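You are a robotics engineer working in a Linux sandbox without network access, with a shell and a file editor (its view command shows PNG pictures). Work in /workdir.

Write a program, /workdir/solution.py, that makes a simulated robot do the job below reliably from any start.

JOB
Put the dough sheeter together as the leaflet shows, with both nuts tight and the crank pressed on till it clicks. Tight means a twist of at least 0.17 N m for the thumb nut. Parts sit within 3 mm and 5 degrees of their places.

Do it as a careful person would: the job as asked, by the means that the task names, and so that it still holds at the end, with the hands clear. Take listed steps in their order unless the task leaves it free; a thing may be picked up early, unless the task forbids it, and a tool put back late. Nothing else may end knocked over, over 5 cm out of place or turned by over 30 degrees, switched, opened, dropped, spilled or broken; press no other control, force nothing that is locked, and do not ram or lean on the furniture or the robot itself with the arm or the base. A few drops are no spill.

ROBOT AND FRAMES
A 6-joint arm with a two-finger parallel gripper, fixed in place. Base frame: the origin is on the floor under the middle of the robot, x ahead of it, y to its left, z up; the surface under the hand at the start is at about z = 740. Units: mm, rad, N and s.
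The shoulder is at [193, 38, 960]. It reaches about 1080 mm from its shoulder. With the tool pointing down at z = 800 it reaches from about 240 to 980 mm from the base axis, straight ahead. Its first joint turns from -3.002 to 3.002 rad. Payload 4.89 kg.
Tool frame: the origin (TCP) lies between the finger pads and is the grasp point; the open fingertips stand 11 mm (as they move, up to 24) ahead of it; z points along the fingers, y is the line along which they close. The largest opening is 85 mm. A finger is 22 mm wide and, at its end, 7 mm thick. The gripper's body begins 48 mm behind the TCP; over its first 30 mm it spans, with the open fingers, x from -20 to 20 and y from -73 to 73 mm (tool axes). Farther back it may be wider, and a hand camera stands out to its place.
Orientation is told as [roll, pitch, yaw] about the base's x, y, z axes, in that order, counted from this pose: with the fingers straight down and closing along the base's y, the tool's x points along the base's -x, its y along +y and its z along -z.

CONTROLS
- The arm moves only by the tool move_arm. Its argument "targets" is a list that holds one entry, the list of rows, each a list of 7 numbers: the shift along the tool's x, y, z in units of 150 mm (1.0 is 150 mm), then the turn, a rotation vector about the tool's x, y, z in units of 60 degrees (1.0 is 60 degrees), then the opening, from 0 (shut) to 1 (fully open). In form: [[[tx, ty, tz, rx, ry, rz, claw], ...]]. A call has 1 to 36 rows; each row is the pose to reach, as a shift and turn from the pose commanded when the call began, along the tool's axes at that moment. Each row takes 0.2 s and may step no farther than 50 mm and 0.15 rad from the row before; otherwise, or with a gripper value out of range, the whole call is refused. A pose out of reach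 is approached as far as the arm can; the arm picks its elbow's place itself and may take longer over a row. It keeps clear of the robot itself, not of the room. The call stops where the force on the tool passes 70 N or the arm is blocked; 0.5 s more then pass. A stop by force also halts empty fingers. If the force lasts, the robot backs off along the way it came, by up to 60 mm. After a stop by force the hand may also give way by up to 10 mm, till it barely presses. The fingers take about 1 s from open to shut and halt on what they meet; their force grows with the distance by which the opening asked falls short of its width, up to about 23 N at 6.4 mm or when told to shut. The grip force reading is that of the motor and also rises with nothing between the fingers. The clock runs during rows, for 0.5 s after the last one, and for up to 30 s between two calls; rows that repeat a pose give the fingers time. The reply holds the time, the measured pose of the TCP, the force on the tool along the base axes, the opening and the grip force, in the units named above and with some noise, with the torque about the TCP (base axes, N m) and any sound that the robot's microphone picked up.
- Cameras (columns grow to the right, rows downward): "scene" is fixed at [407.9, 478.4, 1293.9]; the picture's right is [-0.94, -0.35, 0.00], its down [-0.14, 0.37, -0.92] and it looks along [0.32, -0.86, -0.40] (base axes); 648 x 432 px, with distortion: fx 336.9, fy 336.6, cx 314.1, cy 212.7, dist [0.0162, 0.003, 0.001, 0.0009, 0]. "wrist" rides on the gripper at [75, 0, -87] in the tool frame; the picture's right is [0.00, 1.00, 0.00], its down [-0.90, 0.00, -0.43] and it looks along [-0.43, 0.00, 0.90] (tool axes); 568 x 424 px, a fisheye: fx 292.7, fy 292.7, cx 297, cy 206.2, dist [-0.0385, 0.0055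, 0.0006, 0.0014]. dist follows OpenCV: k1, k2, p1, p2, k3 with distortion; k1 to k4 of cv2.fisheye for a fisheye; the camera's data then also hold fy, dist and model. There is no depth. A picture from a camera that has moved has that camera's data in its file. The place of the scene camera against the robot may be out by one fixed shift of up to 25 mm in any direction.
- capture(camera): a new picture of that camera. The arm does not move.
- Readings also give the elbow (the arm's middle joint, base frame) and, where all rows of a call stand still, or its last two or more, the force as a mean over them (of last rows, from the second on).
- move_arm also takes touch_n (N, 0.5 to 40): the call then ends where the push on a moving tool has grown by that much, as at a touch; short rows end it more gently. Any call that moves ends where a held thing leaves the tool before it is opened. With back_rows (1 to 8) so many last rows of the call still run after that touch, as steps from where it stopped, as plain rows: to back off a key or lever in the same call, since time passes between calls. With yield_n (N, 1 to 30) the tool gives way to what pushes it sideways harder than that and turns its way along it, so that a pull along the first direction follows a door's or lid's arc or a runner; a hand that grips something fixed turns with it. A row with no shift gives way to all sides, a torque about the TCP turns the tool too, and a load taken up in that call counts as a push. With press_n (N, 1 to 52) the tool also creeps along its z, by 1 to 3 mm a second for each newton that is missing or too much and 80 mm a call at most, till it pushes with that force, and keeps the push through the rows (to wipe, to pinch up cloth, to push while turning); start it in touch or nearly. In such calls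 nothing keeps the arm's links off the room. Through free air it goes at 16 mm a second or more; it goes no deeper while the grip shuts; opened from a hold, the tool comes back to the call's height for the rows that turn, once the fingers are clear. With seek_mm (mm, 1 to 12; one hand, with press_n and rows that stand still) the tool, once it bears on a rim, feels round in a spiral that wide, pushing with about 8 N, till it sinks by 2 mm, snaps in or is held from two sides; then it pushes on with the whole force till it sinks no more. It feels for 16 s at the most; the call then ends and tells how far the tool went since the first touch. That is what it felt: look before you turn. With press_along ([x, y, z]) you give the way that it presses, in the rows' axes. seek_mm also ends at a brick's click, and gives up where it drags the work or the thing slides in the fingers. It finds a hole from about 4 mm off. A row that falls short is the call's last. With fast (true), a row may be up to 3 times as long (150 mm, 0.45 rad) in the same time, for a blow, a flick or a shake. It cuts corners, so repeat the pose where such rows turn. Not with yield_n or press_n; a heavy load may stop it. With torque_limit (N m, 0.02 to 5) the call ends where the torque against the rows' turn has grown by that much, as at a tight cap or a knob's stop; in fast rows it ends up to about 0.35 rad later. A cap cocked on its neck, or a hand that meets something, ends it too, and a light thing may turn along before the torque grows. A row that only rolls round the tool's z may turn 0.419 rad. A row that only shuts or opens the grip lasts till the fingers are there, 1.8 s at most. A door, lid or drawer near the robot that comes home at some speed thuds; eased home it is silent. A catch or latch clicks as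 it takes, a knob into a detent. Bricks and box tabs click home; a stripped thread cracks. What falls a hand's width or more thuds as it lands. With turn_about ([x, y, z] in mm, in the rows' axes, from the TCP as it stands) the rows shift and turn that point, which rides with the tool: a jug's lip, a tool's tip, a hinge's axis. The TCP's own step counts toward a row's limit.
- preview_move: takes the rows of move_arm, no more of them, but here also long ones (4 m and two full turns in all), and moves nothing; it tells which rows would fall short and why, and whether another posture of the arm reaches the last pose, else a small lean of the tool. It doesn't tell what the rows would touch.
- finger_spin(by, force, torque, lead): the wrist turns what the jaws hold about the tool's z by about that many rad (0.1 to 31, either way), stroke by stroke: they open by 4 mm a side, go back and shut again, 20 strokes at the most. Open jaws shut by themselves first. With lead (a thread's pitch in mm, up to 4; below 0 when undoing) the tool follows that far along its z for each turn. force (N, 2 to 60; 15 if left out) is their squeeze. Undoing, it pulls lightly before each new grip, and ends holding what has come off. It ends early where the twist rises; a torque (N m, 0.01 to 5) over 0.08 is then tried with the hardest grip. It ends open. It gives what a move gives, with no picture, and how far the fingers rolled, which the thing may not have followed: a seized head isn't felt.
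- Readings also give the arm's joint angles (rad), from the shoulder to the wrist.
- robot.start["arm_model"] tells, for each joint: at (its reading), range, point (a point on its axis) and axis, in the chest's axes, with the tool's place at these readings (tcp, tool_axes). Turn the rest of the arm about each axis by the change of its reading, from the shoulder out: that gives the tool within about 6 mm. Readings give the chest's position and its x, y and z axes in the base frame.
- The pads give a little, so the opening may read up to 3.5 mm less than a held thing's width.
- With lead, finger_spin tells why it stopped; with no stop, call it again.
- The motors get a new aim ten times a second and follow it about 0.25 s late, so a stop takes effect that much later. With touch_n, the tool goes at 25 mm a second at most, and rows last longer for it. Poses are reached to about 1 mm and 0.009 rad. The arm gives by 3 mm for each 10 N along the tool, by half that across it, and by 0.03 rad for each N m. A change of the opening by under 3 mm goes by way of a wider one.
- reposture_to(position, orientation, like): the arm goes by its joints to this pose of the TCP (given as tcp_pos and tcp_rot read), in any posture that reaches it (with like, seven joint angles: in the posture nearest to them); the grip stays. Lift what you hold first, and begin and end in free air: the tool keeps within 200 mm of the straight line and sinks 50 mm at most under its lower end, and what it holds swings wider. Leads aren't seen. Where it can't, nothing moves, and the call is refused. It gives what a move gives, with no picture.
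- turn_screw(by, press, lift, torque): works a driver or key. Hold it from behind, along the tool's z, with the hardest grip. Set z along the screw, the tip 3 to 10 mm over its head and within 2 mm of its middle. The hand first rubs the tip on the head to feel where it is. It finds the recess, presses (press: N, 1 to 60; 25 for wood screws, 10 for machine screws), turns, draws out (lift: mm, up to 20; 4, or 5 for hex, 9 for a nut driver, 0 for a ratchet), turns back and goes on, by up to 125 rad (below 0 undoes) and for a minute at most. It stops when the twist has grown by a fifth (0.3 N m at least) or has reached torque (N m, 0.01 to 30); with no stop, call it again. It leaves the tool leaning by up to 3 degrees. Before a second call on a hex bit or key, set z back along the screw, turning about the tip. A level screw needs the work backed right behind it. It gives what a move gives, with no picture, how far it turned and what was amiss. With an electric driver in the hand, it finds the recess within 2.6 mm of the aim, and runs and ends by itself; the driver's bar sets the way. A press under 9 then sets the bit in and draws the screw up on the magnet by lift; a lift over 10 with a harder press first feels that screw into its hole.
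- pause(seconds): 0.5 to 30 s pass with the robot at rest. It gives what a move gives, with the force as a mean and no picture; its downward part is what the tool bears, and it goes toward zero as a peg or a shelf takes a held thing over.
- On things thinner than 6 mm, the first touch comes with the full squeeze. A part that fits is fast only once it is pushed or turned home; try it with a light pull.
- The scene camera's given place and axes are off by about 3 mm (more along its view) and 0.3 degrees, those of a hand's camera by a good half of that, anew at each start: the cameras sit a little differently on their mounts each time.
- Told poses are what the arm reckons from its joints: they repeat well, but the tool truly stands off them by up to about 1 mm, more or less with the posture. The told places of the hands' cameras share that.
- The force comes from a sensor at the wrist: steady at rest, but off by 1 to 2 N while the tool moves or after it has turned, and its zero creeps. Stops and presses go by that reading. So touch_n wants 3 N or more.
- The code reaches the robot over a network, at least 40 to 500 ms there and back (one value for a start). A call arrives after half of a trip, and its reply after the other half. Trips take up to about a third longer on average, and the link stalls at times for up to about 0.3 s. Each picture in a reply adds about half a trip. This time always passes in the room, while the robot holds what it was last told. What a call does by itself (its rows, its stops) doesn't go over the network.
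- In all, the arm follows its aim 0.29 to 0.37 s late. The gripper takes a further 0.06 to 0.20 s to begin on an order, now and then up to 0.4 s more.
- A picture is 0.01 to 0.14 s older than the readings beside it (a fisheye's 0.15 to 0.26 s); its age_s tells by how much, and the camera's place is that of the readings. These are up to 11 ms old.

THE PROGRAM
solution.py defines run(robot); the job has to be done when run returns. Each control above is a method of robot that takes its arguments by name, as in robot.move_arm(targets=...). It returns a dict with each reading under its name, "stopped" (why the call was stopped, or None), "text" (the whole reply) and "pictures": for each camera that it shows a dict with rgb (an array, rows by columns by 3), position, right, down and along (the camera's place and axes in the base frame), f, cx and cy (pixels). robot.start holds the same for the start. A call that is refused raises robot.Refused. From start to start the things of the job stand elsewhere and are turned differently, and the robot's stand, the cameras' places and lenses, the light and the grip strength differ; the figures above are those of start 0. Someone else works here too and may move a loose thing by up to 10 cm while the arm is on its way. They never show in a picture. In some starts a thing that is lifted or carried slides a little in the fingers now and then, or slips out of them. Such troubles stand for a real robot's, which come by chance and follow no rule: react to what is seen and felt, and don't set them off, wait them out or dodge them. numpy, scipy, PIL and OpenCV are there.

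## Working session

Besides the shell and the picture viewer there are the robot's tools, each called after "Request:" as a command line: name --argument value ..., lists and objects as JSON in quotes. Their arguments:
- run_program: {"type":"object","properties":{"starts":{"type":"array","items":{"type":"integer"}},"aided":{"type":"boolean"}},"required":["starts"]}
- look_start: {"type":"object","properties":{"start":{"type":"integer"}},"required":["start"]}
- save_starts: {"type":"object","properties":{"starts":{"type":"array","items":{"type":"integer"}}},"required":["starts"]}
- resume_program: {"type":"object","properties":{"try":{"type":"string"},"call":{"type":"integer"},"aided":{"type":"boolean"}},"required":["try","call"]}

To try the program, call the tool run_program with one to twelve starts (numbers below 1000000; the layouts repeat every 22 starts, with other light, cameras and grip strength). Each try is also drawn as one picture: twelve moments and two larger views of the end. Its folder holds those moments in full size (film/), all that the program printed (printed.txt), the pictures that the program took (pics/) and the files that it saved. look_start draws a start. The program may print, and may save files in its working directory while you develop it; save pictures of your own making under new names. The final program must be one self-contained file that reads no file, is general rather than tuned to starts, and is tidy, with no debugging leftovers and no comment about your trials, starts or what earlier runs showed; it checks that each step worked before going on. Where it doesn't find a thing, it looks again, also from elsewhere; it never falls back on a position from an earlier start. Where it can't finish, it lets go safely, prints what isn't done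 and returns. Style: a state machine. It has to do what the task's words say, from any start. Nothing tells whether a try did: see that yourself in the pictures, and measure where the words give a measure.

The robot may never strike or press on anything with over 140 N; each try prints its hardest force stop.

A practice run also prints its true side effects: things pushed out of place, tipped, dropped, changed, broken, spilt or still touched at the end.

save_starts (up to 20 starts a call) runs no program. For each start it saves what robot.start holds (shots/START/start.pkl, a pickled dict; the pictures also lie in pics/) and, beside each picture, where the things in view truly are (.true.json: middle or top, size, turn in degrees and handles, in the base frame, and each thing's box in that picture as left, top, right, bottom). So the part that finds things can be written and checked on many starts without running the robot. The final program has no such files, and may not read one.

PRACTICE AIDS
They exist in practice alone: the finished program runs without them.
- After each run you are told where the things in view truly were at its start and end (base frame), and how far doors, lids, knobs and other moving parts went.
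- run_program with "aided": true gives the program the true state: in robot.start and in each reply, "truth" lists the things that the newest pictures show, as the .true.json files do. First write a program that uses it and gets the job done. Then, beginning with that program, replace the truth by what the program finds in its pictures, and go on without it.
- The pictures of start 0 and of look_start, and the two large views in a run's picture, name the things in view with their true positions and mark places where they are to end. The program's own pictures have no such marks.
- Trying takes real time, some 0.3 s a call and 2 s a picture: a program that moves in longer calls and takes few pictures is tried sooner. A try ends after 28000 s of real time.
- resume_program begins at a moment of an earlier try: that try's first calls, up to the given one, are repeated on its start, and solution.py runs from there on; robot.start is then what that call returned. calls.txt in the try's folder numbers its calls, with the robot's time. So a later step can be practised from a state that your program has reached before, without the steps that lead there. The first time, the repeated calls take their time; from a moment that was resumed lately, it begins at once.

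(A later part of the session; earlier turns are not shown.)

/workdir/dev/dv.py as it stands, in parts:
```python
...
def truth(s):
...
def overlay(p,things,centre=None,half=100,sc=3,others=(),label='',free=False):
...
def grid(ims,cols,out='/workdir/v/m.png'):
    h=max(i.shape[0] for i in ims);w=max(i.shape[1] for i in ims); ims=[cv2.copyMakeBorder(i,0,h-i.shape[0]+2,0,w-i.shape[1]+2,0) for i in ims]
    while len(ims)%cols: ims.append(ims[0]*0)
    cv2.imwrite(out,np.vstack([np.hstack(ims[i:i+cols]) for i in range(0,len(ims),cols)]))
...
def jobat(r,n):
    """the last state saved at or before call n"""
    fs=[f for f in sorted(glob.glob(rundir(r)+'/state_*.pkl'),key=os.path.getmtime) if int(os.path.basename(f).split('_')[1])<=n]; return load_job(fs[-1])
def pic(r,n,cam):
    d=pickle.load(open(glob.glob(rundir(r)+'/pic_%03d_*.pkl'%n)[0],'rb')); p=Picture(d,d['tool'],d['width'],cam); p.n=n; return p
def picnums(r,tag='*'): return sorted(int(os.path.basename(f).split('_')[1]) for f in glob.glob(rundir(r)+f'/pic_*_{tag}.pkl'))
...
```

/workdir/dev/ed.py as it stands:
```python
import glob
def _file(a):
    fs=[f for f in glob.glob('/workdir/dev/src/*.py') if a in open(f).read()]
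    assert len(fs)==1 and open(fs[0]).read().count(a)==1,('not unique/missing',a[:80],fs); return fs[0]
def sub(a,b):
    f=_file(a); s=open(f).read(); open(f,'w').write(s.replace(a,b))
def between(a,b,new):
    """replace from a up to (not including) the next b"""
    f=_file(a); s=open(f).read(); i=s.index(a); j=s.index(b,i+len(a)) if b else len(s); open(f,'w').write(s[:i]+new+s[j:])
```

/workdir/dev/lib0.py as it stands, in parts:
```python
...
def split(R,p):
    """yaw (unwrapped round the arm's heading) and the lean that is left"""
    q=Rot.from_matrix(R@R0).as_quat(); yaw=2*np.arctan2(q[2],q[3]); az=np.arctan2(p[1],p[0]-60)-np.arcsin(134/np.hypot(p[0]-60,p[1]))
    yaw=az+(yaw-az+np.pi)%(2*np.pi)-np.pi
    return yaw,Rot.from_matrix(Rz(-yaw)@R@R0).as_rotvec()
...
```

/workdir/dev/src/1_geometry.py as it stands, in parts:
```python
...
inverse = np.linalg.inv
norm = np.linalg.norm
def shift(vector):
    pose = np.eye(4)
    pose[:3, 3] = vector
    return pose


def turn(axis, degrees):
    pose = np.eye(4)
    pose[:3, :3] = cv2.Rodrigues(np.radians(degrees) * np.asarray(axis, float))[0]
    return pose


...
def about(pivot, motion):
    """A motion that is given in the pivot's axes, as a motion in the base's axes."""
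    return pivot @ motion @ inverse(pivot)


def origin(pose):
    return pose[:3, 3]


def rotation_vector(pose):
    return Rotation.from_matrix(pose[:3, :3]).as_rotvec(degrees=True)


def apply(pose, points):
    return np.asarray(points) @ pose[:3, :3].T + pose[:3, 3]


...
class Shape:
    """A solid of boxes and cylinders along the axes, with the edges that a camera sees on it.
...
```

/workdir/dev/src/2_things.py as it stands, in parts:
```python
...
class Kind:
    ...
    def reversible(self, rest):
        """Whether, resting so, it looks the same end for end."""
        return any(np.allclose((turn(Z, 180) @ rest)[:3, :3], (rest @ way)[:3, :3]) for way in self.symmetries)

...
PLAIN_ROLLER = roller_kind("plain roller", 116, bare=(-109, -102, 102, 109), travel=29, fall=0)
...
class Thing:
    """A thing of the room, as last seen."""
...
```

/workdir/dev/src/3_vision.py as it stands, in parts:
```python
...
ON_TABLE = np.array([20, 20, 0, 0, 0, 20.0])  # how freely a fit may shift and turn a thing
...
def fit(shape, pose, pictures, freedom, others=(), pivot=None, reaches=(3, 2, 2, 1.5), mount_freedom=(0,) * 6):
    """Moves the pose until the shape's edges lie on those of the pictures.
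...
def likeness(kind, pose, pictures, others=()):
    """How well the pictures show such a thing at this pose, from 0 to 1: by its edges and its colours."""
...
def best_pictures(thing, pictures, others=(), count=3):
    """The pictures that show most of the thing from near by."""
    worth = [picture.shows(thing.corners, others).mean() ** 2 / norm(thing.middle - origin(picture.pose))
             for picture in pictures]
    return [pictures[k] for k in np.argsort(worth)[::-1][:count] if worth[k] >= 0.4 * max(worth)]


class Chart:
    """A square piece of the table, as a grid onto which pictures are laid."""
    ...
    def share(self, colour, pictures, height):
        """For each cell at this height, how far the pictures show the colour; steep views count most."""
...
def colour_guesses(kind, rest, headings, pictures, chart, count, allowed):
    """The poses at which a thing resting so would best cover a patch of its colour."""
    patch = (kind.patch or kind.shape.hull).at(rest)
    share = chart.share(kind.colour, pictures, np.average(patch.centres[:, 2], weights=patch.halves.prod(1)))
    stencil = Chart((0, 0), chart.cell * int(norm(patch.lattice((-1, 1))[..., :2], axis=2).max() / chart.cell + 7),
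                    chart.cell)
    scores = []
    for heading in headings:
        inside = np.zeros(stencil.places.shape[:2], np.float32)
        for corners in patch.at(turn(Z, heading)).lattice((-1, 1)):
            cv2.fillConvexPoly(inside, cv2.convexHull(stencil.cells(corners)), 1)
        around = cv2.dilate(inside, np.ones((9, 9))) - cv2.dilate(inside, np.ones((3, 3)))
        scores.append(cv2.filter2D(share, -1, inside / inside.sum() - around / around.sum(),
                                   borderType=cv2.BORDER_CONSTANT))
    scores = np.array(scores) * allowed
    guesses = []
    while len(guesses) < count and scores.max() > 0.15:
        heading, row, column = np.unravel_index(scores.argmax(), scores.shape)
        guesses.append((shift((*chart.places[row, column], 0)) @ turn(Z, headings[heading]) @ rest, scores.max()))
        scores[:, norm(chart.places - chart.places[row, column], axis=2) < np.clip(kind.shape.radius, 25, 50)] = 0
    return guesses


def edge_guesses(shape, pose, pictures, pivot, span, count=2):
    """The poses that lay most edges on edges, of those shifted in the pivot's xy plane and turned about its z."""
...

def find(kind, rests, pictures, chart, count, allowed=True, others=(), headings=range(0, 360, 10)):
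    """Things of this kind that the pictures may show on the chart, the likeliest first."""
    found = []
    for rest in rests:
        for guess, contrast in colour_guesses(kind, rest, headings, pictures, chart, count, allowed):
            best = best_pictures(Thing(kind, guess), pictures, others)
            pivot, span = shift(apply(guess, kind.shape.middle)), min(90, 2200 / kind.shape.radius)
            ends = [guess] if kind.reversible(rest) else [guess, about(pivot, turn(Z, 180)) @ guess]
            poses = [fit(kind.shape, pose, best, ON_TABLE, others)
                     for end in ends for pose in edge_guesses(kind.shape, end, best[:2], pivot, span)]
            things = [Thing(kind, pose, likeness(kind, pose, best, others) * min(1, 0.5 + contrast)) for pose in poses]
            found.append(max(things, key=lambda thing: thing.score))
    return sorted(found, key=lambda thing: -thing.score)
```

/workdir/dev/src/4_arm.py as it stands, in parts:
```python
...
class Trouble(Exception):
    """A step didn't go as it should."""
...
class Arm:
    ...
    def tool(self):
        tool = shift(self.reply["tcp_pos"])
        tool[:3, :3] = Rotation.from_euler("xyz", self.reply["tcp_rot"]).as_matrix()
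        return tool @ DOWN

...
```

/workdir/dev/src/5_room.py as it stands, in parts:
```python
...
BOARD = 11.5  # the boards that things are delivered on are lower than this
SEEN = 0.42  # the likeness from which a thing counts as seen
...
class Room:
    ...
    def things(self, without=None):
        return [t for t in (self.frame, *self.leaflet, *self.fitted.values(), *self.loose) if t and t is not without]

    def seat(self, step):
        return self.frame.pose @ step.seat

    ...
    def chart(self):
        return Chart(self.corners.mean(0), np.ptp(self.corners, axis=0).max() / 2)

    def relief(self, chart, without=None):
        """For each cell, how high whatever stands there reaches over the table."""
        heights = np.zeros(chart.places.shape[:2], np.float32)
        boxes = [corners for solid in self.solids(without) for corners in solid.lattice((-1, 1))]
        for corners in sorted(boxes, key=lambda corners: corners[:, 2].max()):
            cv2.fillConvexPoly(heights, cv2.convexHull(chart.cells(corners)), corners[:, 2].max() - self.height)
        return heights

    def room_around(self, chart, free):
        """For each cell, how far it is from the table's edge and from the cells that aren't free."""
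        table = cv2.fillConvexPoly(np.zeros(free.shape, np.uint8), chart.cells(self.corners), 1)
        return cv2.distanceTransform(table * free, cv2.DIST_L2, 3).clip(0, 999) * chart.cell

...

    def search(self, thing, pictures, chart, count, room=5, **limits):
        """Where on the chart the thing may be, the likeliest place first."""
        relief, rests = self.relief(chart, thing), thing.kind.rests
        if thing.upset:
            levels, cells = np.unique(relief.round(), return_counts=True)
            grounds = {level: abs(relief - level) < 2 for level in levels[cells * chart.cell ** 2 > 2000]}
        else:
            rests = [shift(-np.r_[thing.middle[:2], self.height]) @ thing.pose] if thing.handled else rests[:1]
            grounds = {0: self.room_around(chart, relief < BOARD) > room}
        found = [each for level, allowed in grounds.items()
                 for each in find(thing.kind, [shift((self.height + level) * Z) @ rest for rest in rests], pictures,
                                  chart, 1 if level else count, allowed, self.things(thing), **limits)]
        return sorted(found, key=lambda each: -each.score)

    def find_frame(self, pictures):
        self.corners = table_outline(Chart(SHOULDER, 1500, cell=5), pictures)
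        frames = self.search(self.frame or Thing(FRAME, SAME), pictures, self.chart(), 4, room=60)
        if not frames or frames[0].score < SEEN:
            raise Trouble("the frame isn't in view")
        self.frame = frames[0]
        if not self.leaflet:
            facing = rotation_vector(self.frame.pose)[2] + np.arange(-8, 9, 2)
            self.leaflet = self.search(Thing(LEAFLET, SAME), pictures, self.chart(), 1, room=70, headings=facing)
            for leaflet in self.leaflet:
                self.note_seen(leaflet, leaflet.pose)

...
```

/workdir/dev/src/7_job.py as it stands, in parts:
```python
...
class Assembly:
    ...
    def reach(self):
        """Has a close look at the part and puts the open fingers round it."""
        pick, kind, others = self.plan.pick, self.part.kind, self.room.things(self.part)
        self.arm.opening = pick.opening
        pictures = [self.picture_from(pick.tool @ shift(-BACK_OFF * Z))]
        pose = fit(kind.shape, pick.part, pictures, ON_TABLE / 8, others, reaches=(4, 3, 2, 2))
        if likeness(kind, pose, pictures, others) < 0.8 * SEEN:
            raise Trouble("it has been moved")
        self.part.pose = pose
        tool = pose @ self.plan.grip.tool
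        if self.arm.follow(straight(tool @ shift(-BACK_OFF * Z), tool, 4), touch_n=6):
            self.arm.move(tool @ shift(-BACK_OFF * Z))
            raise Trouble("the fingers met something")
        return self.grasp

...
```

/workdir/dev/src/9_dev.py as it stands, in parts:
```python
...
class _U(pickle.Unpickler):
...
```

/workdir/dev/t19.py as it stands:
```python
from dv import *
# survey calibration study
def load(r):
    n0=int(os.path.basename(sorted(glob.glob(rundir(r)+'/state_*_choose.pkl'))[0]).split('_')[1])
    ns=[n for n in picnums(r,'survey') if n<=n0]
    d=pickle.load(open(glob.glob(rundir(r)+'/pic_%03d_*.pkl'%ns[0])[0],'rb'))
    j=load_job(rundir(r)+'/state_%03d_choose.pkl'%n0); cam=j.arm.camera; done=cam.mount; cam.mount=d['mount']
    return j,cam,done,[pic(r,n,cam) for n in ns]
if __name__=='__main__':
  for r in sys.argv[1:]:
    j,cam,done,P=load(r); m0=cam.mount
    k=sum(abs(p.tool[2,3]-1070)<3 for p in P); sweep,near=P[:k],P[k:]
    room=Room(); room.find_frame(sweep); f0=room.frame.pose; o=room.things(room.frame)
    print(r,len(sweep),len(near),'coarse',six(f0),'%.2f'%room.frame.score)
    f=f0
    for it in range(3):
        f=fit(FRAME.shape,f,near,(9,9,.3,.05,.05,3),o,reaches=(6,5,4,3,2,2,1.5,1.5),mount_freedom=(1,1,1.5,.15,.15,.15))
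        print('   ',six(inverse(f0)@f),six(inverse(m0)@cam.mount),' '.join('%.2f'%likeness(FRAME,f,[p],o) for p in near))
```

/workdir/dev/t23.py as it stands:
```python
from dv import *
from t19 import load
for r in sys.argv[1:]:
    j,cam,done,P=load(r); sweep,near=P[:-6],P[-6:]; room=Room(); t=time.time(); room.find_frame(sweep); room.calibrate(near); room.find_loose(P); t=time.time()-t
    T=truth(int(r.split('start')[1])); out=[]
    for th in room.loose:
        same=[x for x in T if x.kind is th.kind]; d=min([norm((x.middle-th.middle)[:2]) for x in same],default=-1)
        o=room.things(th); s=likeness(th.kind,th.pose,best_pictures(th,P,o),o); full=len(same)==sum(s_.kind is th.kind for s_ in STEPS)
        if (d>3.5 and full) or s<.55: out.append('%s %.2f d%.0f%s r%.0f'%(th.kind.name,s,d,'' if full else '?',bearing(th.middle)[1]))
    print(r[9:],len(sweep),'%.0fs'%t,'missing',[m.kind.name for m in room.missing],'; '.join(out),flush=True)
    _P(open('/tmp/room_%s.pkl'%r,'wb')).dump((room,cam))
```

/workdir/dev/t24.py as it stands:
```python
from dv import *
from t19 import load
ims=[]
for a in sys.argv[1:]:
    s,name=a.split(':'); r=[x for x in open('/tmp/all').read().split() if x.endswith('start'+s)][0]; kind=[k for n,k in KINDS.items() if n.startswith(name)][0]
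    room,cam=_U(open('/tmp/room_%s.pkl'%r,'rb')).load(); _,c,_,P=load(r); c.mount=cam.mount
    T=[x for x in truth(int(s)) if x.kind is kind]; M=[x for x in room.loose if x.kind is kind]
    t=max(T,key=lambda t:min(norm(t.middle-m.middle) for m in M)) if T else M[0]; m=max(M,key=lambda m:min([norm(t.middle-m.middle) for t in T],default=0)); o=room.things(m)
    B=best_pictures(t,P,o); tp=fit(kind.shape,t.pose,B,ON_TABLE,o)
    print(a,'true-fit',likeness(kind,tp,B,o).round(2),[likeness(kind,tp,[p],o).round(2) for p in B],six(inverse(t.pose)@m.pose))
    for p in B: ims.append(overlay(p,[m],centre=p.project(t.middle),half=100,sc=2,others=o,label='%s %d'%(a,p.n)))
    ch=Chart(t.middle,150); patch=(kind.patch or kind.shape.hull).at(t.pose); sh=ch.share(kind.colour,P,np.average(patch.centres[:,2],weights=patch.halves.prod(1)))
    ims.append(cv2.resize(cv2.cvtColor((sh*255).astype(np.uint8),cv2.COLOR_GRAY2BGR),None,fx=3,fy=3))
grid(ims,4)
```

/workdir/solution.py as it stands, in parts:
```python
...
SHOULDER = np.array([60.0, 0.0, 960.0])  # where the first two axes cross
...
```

View /workdir/v/m.png

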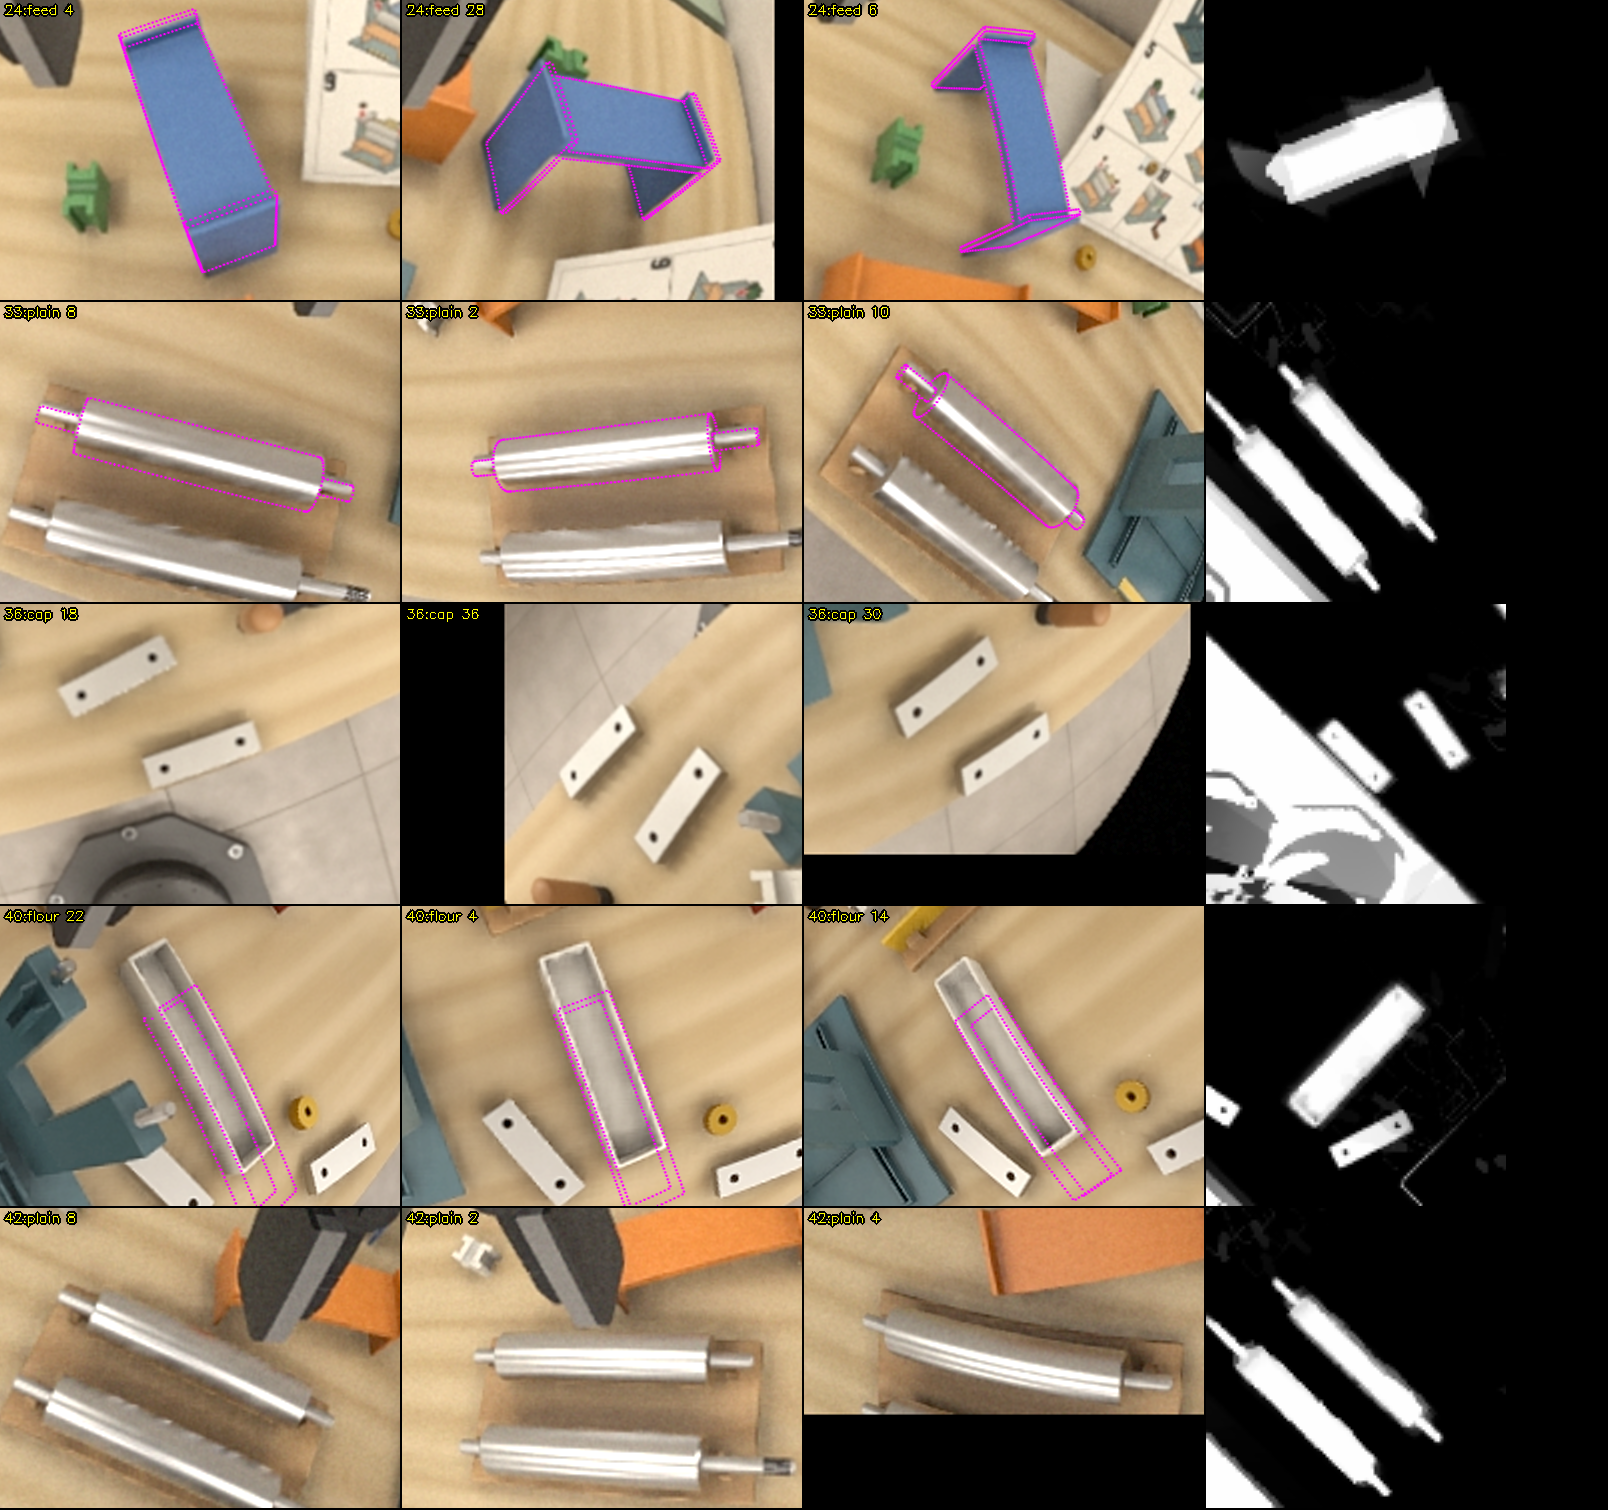

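```bash
cd /workdir/dev; export OMP_NUM_THREADS=1 OPENBLAS_NUM_THREADS=1; cat > t25.py <<'E'
from dv import *
from t19 import load
import copy
# plain roller model variants
class S2(Shape):
    def edges(self,eye):
        e=Shape.edges(self,eye); side=(abs(e[:,3])>.999)&(norm(e[:,1:3],axis=1)>15)
        keep=~side
        if self.every: keep[np.nonzero(side)[0][::self.every]]=True
        return e[keep]
V={}
for name,every,sp in (('full',1,3),('none',0,1.5),('few',6,1.5)):
    k=copy.copy(PLAIN_ROLLER); k.shape=S2(cylinders=[((-85,0,0),(85,0,0),20.1),((-116,0,0),(-85,0,0),6),((85,0,0),(116,0,0),6)],spacing=sp); k.shape.every=every; V[name]=k
rng=np.random.default_rng(0); R={}
for r in sys.argv[1:]:
    room,cam=_U(open('/tmp/room_%s.pkl'%r,'rb')).load(); T=[x for x in truth(int(r.split('start')[1])) if x.kind is PLAIN_ROLLER]
    for tag in ('locate','reach','align','verify'):
        for n in picnums(r,tag):
            j=jobat(r,n-1)
            if not j.part or j.part.kind is not PLAIN_ROLLER: continue
            p=pic(r,n,cam); o=j.room.things(j.part)
            if tag in('locate','reach'):
                if not T or norm(T[0].middle-jobat(r,n).part.middle)>8: continue
                t=T[0].pose; fr=ON_TABLE/8
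            elif tag=='align': t=p.tool@j.in_hand; fr=(2,2,2,.5,.5,.5)
            else: t=j.room.seat(j.step); fr=(.3,.3,1,.4,.4,.4)
            out=[]
            for name,k in V.items():
                q=fit(k.shape,t,[p],fr,o,reaches=(4,3,2,2)); d=inverse(t)@q; L=likeness(k,q,[p],o); out.append('%s %.2f (%4.1f %4.1f %4.1f %4.1f)'%(name,L,*origin(d),norm(rotation_vector(d))))
                R.setdefault((tag,name),[]).append([L,*abs(origin(d)),norm(rotation_vector(d))])
            if tag=='reach': print(r[9:],tag,n,' | '.join(out))
for k,v in R.items(): v=np.array(v); print(k,len(v),'min L %.2f'%v[:,0].min(),'mean',v.mean(0),'max',v.max(0)[1:])
E
python t25.py $(cat /tmp/all)
```

```text
25 reach 164 full 0.57 (-0.2 -0.0  0.0  0.8) | none 0.29 (-0.2  1.6  0.0  0.3) | few 0.67 (-0.2  0.1  0.0  0.9)
26 reach 166 full 0.47 ( 0.1  0.2  0.0  0.9) | none 0.53 ( 0.1  1.1  0.0  1.1) | few 0.51 ( 0.1  0.3  0.0  0.9)
27 reach 162 full 0.51 (-0.4  0.4  0.0  0.8) | none 0.63 (-0.3  0.7  0.0  1.0) | few 0.62 (-0.3  0.6  0.0  0.9)
28 reach 154 full 0.54 ( 0.1  0.0  0.0  0.7) | none 0.26 ( 0.1  1.2  0.0  0.3) | few 0.22 ( 0.1  0.5  0.0  0.1)
33 reach 152 full 0.81 ( 0.6  1.0  0.0  1.2) | none 0.69 ( 0.6  1.8  0.0  0.6) | few 0.81 ( 0.6  1.0  0.0  1.2)
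33 reach 156 full 0.78 ( 0.9  1.0  0.0  1.2) | none 0.75 ( 0.9  1.0  0.0  1.1) | few 0.81 ( 1.0  1.0  0.0  1.2)
33 reach 160 full 0.79 ( 0.5  0.9  0.0  1.2) | none 0.65 ( 0.6  1.5  0.0  0.6) | few 0.54 ( 0.5  1.1  0.0  0.4)
34 reach 152 full 0.32 ( 0.1  0.5  0.0  0.4) | none 0.60 ( 0.3  1.9  0.0  1.2) | few 0.44 ( 0.0  0.7  0.0  0.5)
35 reach 170 full 0.44 (-0.4  0.4  0.0  0.7) | none 0.28 (-0.3  2.1  0.0  0.6) | few 0.20 (-0.3  0.6  0.0  0.3)
36 reach 172 full 0.15 ( 0.3 -0.0  0.0  0.1) | none 0.25 ( 0.5  1.5  0.0  0.8) | few 0.19 ( 0.3  0.3  0.0  0.2)
37 reach 188 full 0.48 ( 0.3  0.3  0.0  0.9) | none 0.65 ( 0.3  0.7  0.0  1.1) | few 0.56 ( 0.3  0.4  0.0  1.0)
38 reach 195 full 0.17 (-0.1  0.3  0.0  0.3) | none 0.28 (-0.0  1.5  0.0  0.9) | few 0.21 (-0.1  0.6  0.0  0.4)
40 reach 170 full 0.36 (-0.3  0.5  0.0  1.1) | none 0.28 (-0.3  2.3  0.0  0.8) | few 0.20 (-0.3  0.6  0.0  0.1)
42 reach 190 full 0.25 (-0.1  0.2  0.0  0.2) | none 0.38 (-0.3  2.0  0.0  0.7) | few 0.29 (-0.3  0.5  0.0  0.1)
43 reach 176 full 0.38 ( 1.1  0.7  0.0  0.7) | none 0.72 ( 1.2  1.9  0.0  1.4) | few 0.48 ( 1.1  0.9  0.0  0.8)
('locate', 'full') 15 min L 0.26 mean [0.47 0.45 0.38 0.   0.53] max [0.92 1.76 0.   1.51]
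('locate', 'none') 15 min L 0.35 mean [0.58 0.45 0.6  0.   0.35] max [0.9  1.29 0.   0.97]
('locate', 'few') 15 min L 0.33 mean [0.54 0.45 0.52 0.   0.38] max [0.88 1.13 0.   0.96]
('reach', 'full') 15 min L 0.15 mean [0.47 0.36 0.43 0.   0.75] max [1.07 1.03 0.   1.24]
('reach', 'none') 15 min L 0.25 mean [0.48 0.39 1.52 0.   0.85] max [1.2  2.27 0.   1.36]
('reach', 'few') 15 min L 0.19 mean [0.45 0.37 0.62 0.   0.6 ] max [1.12 1.14 0.   1.23]
('align', 'full') 13 min L 0.64 mean [0.69 0.26 0.22 0.38 0.24] max [0.62 0.37 1.14 0.49]
('align', 'none') 13 min L 0.52 mean [0.6  0.22 0.25 0.64 0.15] max [0.41 0.59 1.42 0.38]
('align', 'few') 13 min L 0.53 mean [0.63 0.25 0.22 0.37 0.22] max [0.58 0.38 0.94 0.45]
('verify', 'full') 14 min L 0.55 mean [0.61 0.2  0.21 0.25 0.13] max [0.4  0.44 0.7  0.24]
('verify', 'none') 14 min L 0.29 mean [0.57 0.24 0.07 0.22 0.13] max [0.49 0.16 0.81 0.27]
('verify', 'few') 14 min L 0.43 mean [0.6  0.24 0.19 0.21 0.13] max [0.51 0.41 0.75 0.23]
```

```bash
cd /workdir/dev; export OMP_NUM_THREADS=1 OPENBLAS_NUM_THREADS=1; cat > e1.py <<'E'
from ed import *
sub('''    stencil = Chart((0, 0), chart.cell''','''    share *= cv2.dilate(allowed.astype(np.float32), np.ones((5, 5)))
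    stencil = Chart((0, 0), chart.cell''')
between('''def find(kind, rests''',None,'''def best_fit(kind, guesses, pictures, others, span, freedom=ON_TABLE):
    """The thing as it best fits the pictures near any of the guesses, turned by up to span."""
    poses = []
    for guess in guesses:
        starts = [guess, fit(kind.shape, guess, pictures, freedom, others, reaches=(9, 7, 5)),
                  *edge_guesses(kind.shape, guess, pictures[:2], shift(apply(guess, kind.shape.middle)), span)]
        poses += [fit(kind.shape, start, pictures, freedom, others) for start in starts]
    return max((Thing(kind, pose, likeness(kind, pose, pictures, others)) for pose in poses), key=lambda t: t.score)


def find(kind, rests, pictures, chart, count, allowed, others, headings=range(0, 360, 10)):
    """Things of this kind that the pictures may show on the allowed cells of the chart."""
    for rest in rests:
        for guess, contrast in colour_guesses(kind, rest, headings, pictures, chart, count, allowed):
            reverse = about(shift(apply(guess, kind.shape.middle)), turn(Z, 180)) @ guess
            thing = best_fit(kind, [guess] if kind.reversible(rest) else [guess, reverse],
                             best_pictures(Thing(kind, guess), pictures, others), others,
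                             min(90, 2200 / kind.shape.radius))
            thing.score *= min(1, 0.4 + contrast)
            yield thing


''')
sub('''        relief, rests = self.relief(chart, thing), thing.kind.rests
''','''        relief, rests = self.relief(chart, thing), thing.kind.rests
        at_hand = self.room_around(chart, norm(chart.places - SHOULDER[:2], axis=2) < farthest) > 5
''')
sub('''    def search(self, thing, pictures, chart, count, room=5, **limits):''','''    def search(self, thing, pictures, chart, count, farthest=1120, **limits):''')
sub('''grounds = {0: self.room_around(chart, relief < BOARD) > room}''','''grounds = {0: self.room_around(chart, relief < BOARD) > 5}''')
sub('''chart, 1 if level else count, allowed, self.things(thing), **limits)]''','''chart, 1 if level else count, allowed & at_hand, self.things(thing), **limits)]''')
sub('''pictures, self.chart(), 4, room=60)''','''pictures, self.chart(), 2)''')
sub('''self.chart(), 1, room=70, headings=facing)''','''self.chart(), 1, np.inf, headings=facing)''')
sub('''        pose = fit(kind.shape, pick.part, pictures, ON_TABLE / 8, others, reaches=(4, 3, 2, 2))
        if likeness(kind, pose, pictures, others) < 0.8 * SEEN:
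            raise Trouble("it has been moved")
        self.part.pose = pose
        tool = pose @ self.plan.grip.tool
''','''        seen = best_fit(kind, [pick.part], pictures, others, 2, ON_TABLE / 8)
        if seen.score < 0.8 * SEEN:
            raise Trouble("it has been moved")
        self.part.pose = seen.pose
        tool = seen.pose @ self.plan.grip.tool
''')
E
python e1.py; cp -r /tmp/room_* /tmp/ 2>/dev/null; mkdir -p /tmp/old; cp /tmp/room_*.pkl /tmp/old/
sed -i "s/'missing',\[/'leaf',six(inverse(room.frame.pose)@room.leaflet[0].pose)[:16],'missing',[/" t23.py
(python t23.py $(cut -d' ' -f1-10 /tmp/all) > /tmp/a.txt &  python t23.py $(cut -d' ' -f11-21 /tmp/all) > /tmp/b.txt; wait); cat /tmp/a.txt /tmp/b.txt
```

```text
0 10 44s leaf (-29.94 176.91   missing [] 
24 8 40s leaf (55.78 372.09  1 missing [] feed table 0.40 d13 r945; flour pan 0.55 d0 r876; crank 0.43 d-1? r845
25 10 42s leaf (21.93 357.02  1 missing [] flour pan 0.49 d1 r758
26 10 42s leaf ( 6.30 367.56  2 missing [] 
27 8 41s leaf (16.68 372.56  2 missing ['crank'] flour pan 0.53 d1 r797
28 10 44s leaf (-19.60 256.19   missing [] 
29 10 44s leaf (36.97 335.51  2 missing [] flour pan 0.49 d3 r777
30 10 44s leaf (-26.16 246.44   missing [] 
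31 4 37s leaf (90.73 370.17  3 missing [] 
32 4 37s leaf (89.21 486.72  2 missing [] feed table 0.49 d2 r869; gap block 0.53 d2 r638; gap block 0.49 d1 r942; top block 0.53 d3 r961
33 10 45s leaf (65.85 249.53  1 missing [] plain roller 0.47 d1 r589
34 10 41s leaf (92.38 236.04  2 missing [] flour pan 0.50 d2 r716
35 10 42s leaf (12.08 368.26  3 missing [] feed table 0.54 d3 r947
36 12 43s leaf (27.00 266.76  2 missing [] 
37 4 36s leaf (-18.74 225.83   missing [] flour pan 0.52 d0 r829; gap block 0.50 d0 r925
38 14 45s leaf (-34.45 352.02   missing [] plain roller 0.47 d1 r665; flour pan 0.51 d3 r928
39 4 38s leaf ( 2.64 241.88  3 missing [] flour pan 0.54 d2 r918
40 8 44s leaf (68.91 374.08  2 missing [] flour pan 0.42 d1 r763
41 8 42s leaf (-11.38 243.19   missing [] drive roller 0.53 d2 r630; plain roller 0.53 d0 r704
42 8 41s leaf (110.01 216.37   missing [] plain roller 0.53 d1 r676; flour pan 0.46 d1 r872
43 8 41s leaf (-99.30 255.65   missing [] flour pan 0.48 d2 r819; bed block 0.57 d4 r1024; crank 0.52 d-1? r624
```

```bash
cd /workdir/dev; export OMP_NUM_THREADS=1 OPENBLAS_NUM_THREADS=1; cat > t26.py <<'E'
from dv import *
from t19 import load
ims=[]
for r in sys.argv[1:]:
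    a,cam=_U(open('/tmp/old/room_%s.pkl'%r,'rb')).load(); b,cam=_U(open('/tmp/room_%s.pkl'%r,'rb')).load(); F=inverse(a.frame.pose); _,c,_,P=load(r); c.mount=cam.mount
    print(r[9:],origin(F@a.leaflet[0].pose).round(),'%.2f'%a.leaflet[0].score,origin(F@b.leaflet[0].pose).round(),'%.2f'%b.leaflet[0].score)
    p=best_pictures(b.leaflet[0],P)[0]; ims.append(overlay(p,b.leaflet,half=200,sc=.65,label=r[9:]))
grid(ims,6)
E
python t26.py $(cat /tmp/all)
```

```text
0 [-30. 177.   2.] 0.46 [-30. 177.   2.] 0.41
24 [ 44. 198.   2.] 0.67 [ 56. 372.   2.] 0.29
25 [ 11. 252.   2.] 0.63 [ 22. 357.   2.] 0.35
26 [  1. 264.   2.] 0.61 [  6. 368.   3.] 0.25
27 [-32. 251.   2.] 0.66 [ 17. 373.   3.] 0.37
28 [-19. 256.   2.] 0.62 [-20. 256.   2.] 0.56
29 [ 42. 250.   2.] 0.72 [ 37. 336.   2.] 0.32
30 [-26. 246.   3.] 0.54 [-26. 246.   3.] 0.48
31 [-24. 248.   3.] 0.61 [ 91. 370.   3.] 0.30
32 [  1. 265.   3.] 0.61 [ 89. 487.   3.] 0.28
33 [ 66. 250.   2.] 0.70 [ 66. 250.   2.] 0.62
34 [ 92. 236.   2.] 0.68 [ 92. 236.   2.] 0.62
35 [ 26. 245.   3.] 0.66 [ 12. 368.   3.] 0.29
36 [ 27. 267.   2.] 0.71 [ 27. 267.   2.] 0.63
37 [-19. 226.   1.] 0.62 [-19. 226.   1.] 0.56
38 [-60. 214.   2.] 0.67 [-34. 352.   2.] 0.30
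39 [  3. 242.   3.] 0.69 [  3. 242.   3.] 0.61
40 [ 67. 251.   2.] 0.60 [ 69. 374.   2.] 0.42
41 [-11. 243.   3.] 0.67 [-11. 243.   3.] 0.59
42 [110. 216.   3.] 0.62 [110. 216.   3.] 0.56
43 [-99. 256.   2.] 0.68 [-99. 256.   2.] 0.61
```

View /workdir/v/m.png

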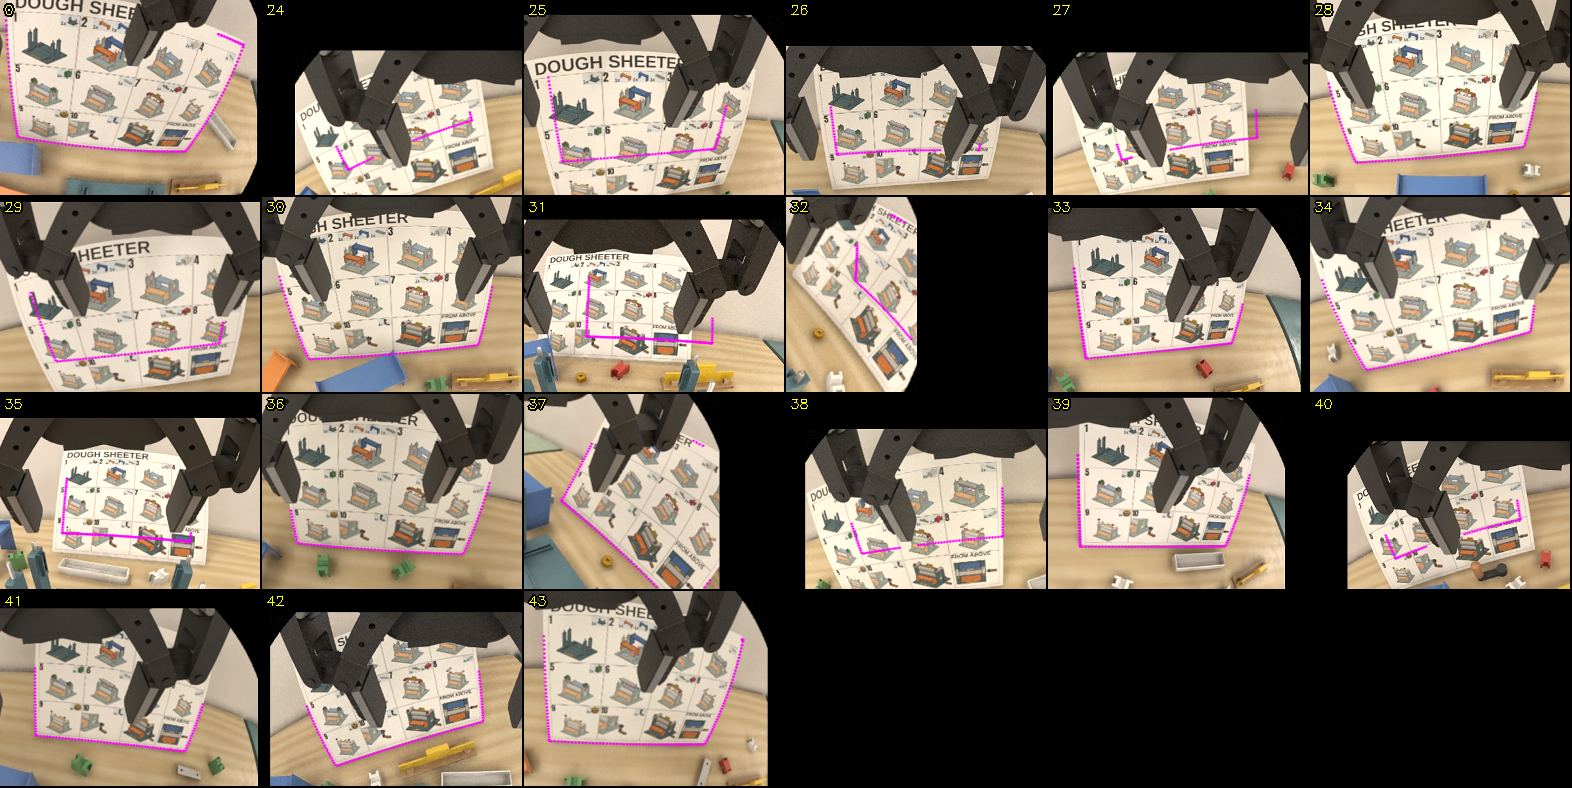

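```bash
cd /workdir/dev; export OMP_NUM_THREADS=1 OPENBLAS_NUM_THREADS=1; cat > e1.py <<'E'
from ed import *
sub('''    share *= cv2.dilate(allowed.astype(np.float32), np.ones((5, 5)))
''','''    share[cv2.dilate(allowed.astype(np.uint8), np.ones((5, 5))) == 0] *= 0.6  # a pale floor is no pale part
''')
sub('''self.chart(), 1, np.inf, headings=facing)''','''self.chart(), 3, np.inf, headings=facing)[:1]''')
E
python e1.py; (python t23.py $(cut -d' ' -f1-10 /tmp/all) > /tmp/a.txt &  python t23.py $(cut -d' ' -f11-21 /tmp/all) > /tmp/b.txt; wait); cat /tmp/a.txt /tmp/b.txt; python t24.py 24:feed 24:crank 43:crank 27:crank 43:bed
```

```text
0 10 43s leaf (-29.94 176.91   missing [] 
24 8 43s leaf (44.08 197.98  1 missing [] feed table 0.40 d13 r945; flour pan 0.55 d0 r876; crank 0.43 d-1? r845
25 10 42s leaf (11.21 251.67  1 missing [] flour pan 0.49 d1 r758
26 10 40s leaf ( 0.93 264.20  2 missing [] 
27 8 38s leaf (-32.21 250.40   missing [] flour pan 0.53 d1 r797
28 10 39s leaf (-19.60 256.19   missing [] 
29 10 40s leaf (42.15 250.50  2 missing [] flour pan 0.49 d3 r777
30 10 44s leaf (-26.16 246.44   missing [] 
31 4 38s leaf (-24.27 248.31   missing [] 
32 4 38s leaf ( 0.86 264.69  2 missing [] feed table 0.49 d2 r869; gap block 0.53 d2 r638; gap block 0.49 d1 r942; top block 0.53 d3 r961
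33 10 42s leaf (65.85 249.53  1 missing [] plain roller 0.47 d1 r589
34 10 45s leaf (92.38 236.04  2 missing [] flour pan 0.50 d2 r716
35 10 42s leaf (26.00 244.53  3 missing [] feed table 0.54 d3 r947
36 12 41s leaf (27.00 266.76  2 missing [] 
37 4 34s leaf (-18.74 225.83   missing [] flour pan 0.52 d0 r829; gap block 0.50 d0 r925
38 14 41s leaf (-60.28 214.38   missing [] plain roller 0.47 d1 r665; flour pan 0.51 d3 r928
39 4 35s leaf ( 2.64 241.88  3 missing [] flour pan 0.54 d2 r918
40 8 42s leaf (66.52 250.83  2 missing [] flour pan 0.42 d1 r763
41 8 42s leaf (-11.38 243.19   missing [] drive roller 0.53 d2 r630; plain roller 0.53 d0 r704
42 8 43s leaf (110.01 216.37   missing [] plain roller 0.53 d1 r676; flour pan 0.46 d1 r872
43 8 46s leaf (-99.30 255.65   missing [] flour pan 0.48 d2 r819; bed block 0.57 d4 r1024; crank 0.52 d-1? r624
24:feed true-fit 0.67 [np.float64(0.75), np.float64(0.59), np.float64(0.67)] (-13.46  0.52  0.19 | 0.00  0.00 -0.03)
24:crank true-fit 0.43 [np.float64(0.65), np.float64(0.14), np.float64(0.0)] (-0.00  0.00  0.00 | 0.00  0.00 -0.00)
43:crank true-fit 0.52 [np.float64(0.16), np.float64(0.56), np.float64(0.39)] (-0.00  0.00  0.00 | 0.00  0.00  0.00)
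27:crank true-fit 0.72 [np.float64(0.68), np.float64(0.72), np.float64(0.72)] (-0.00  0.00  0.00 | 0.00  0.00 -0.00)
43:bed true-fit 0.56 [np.float64(0.55), np.float64(0.52), np.float64(0.58)] ( 3.37 -1.65  0.53 |-0.00 -0.00 -179.97)
```

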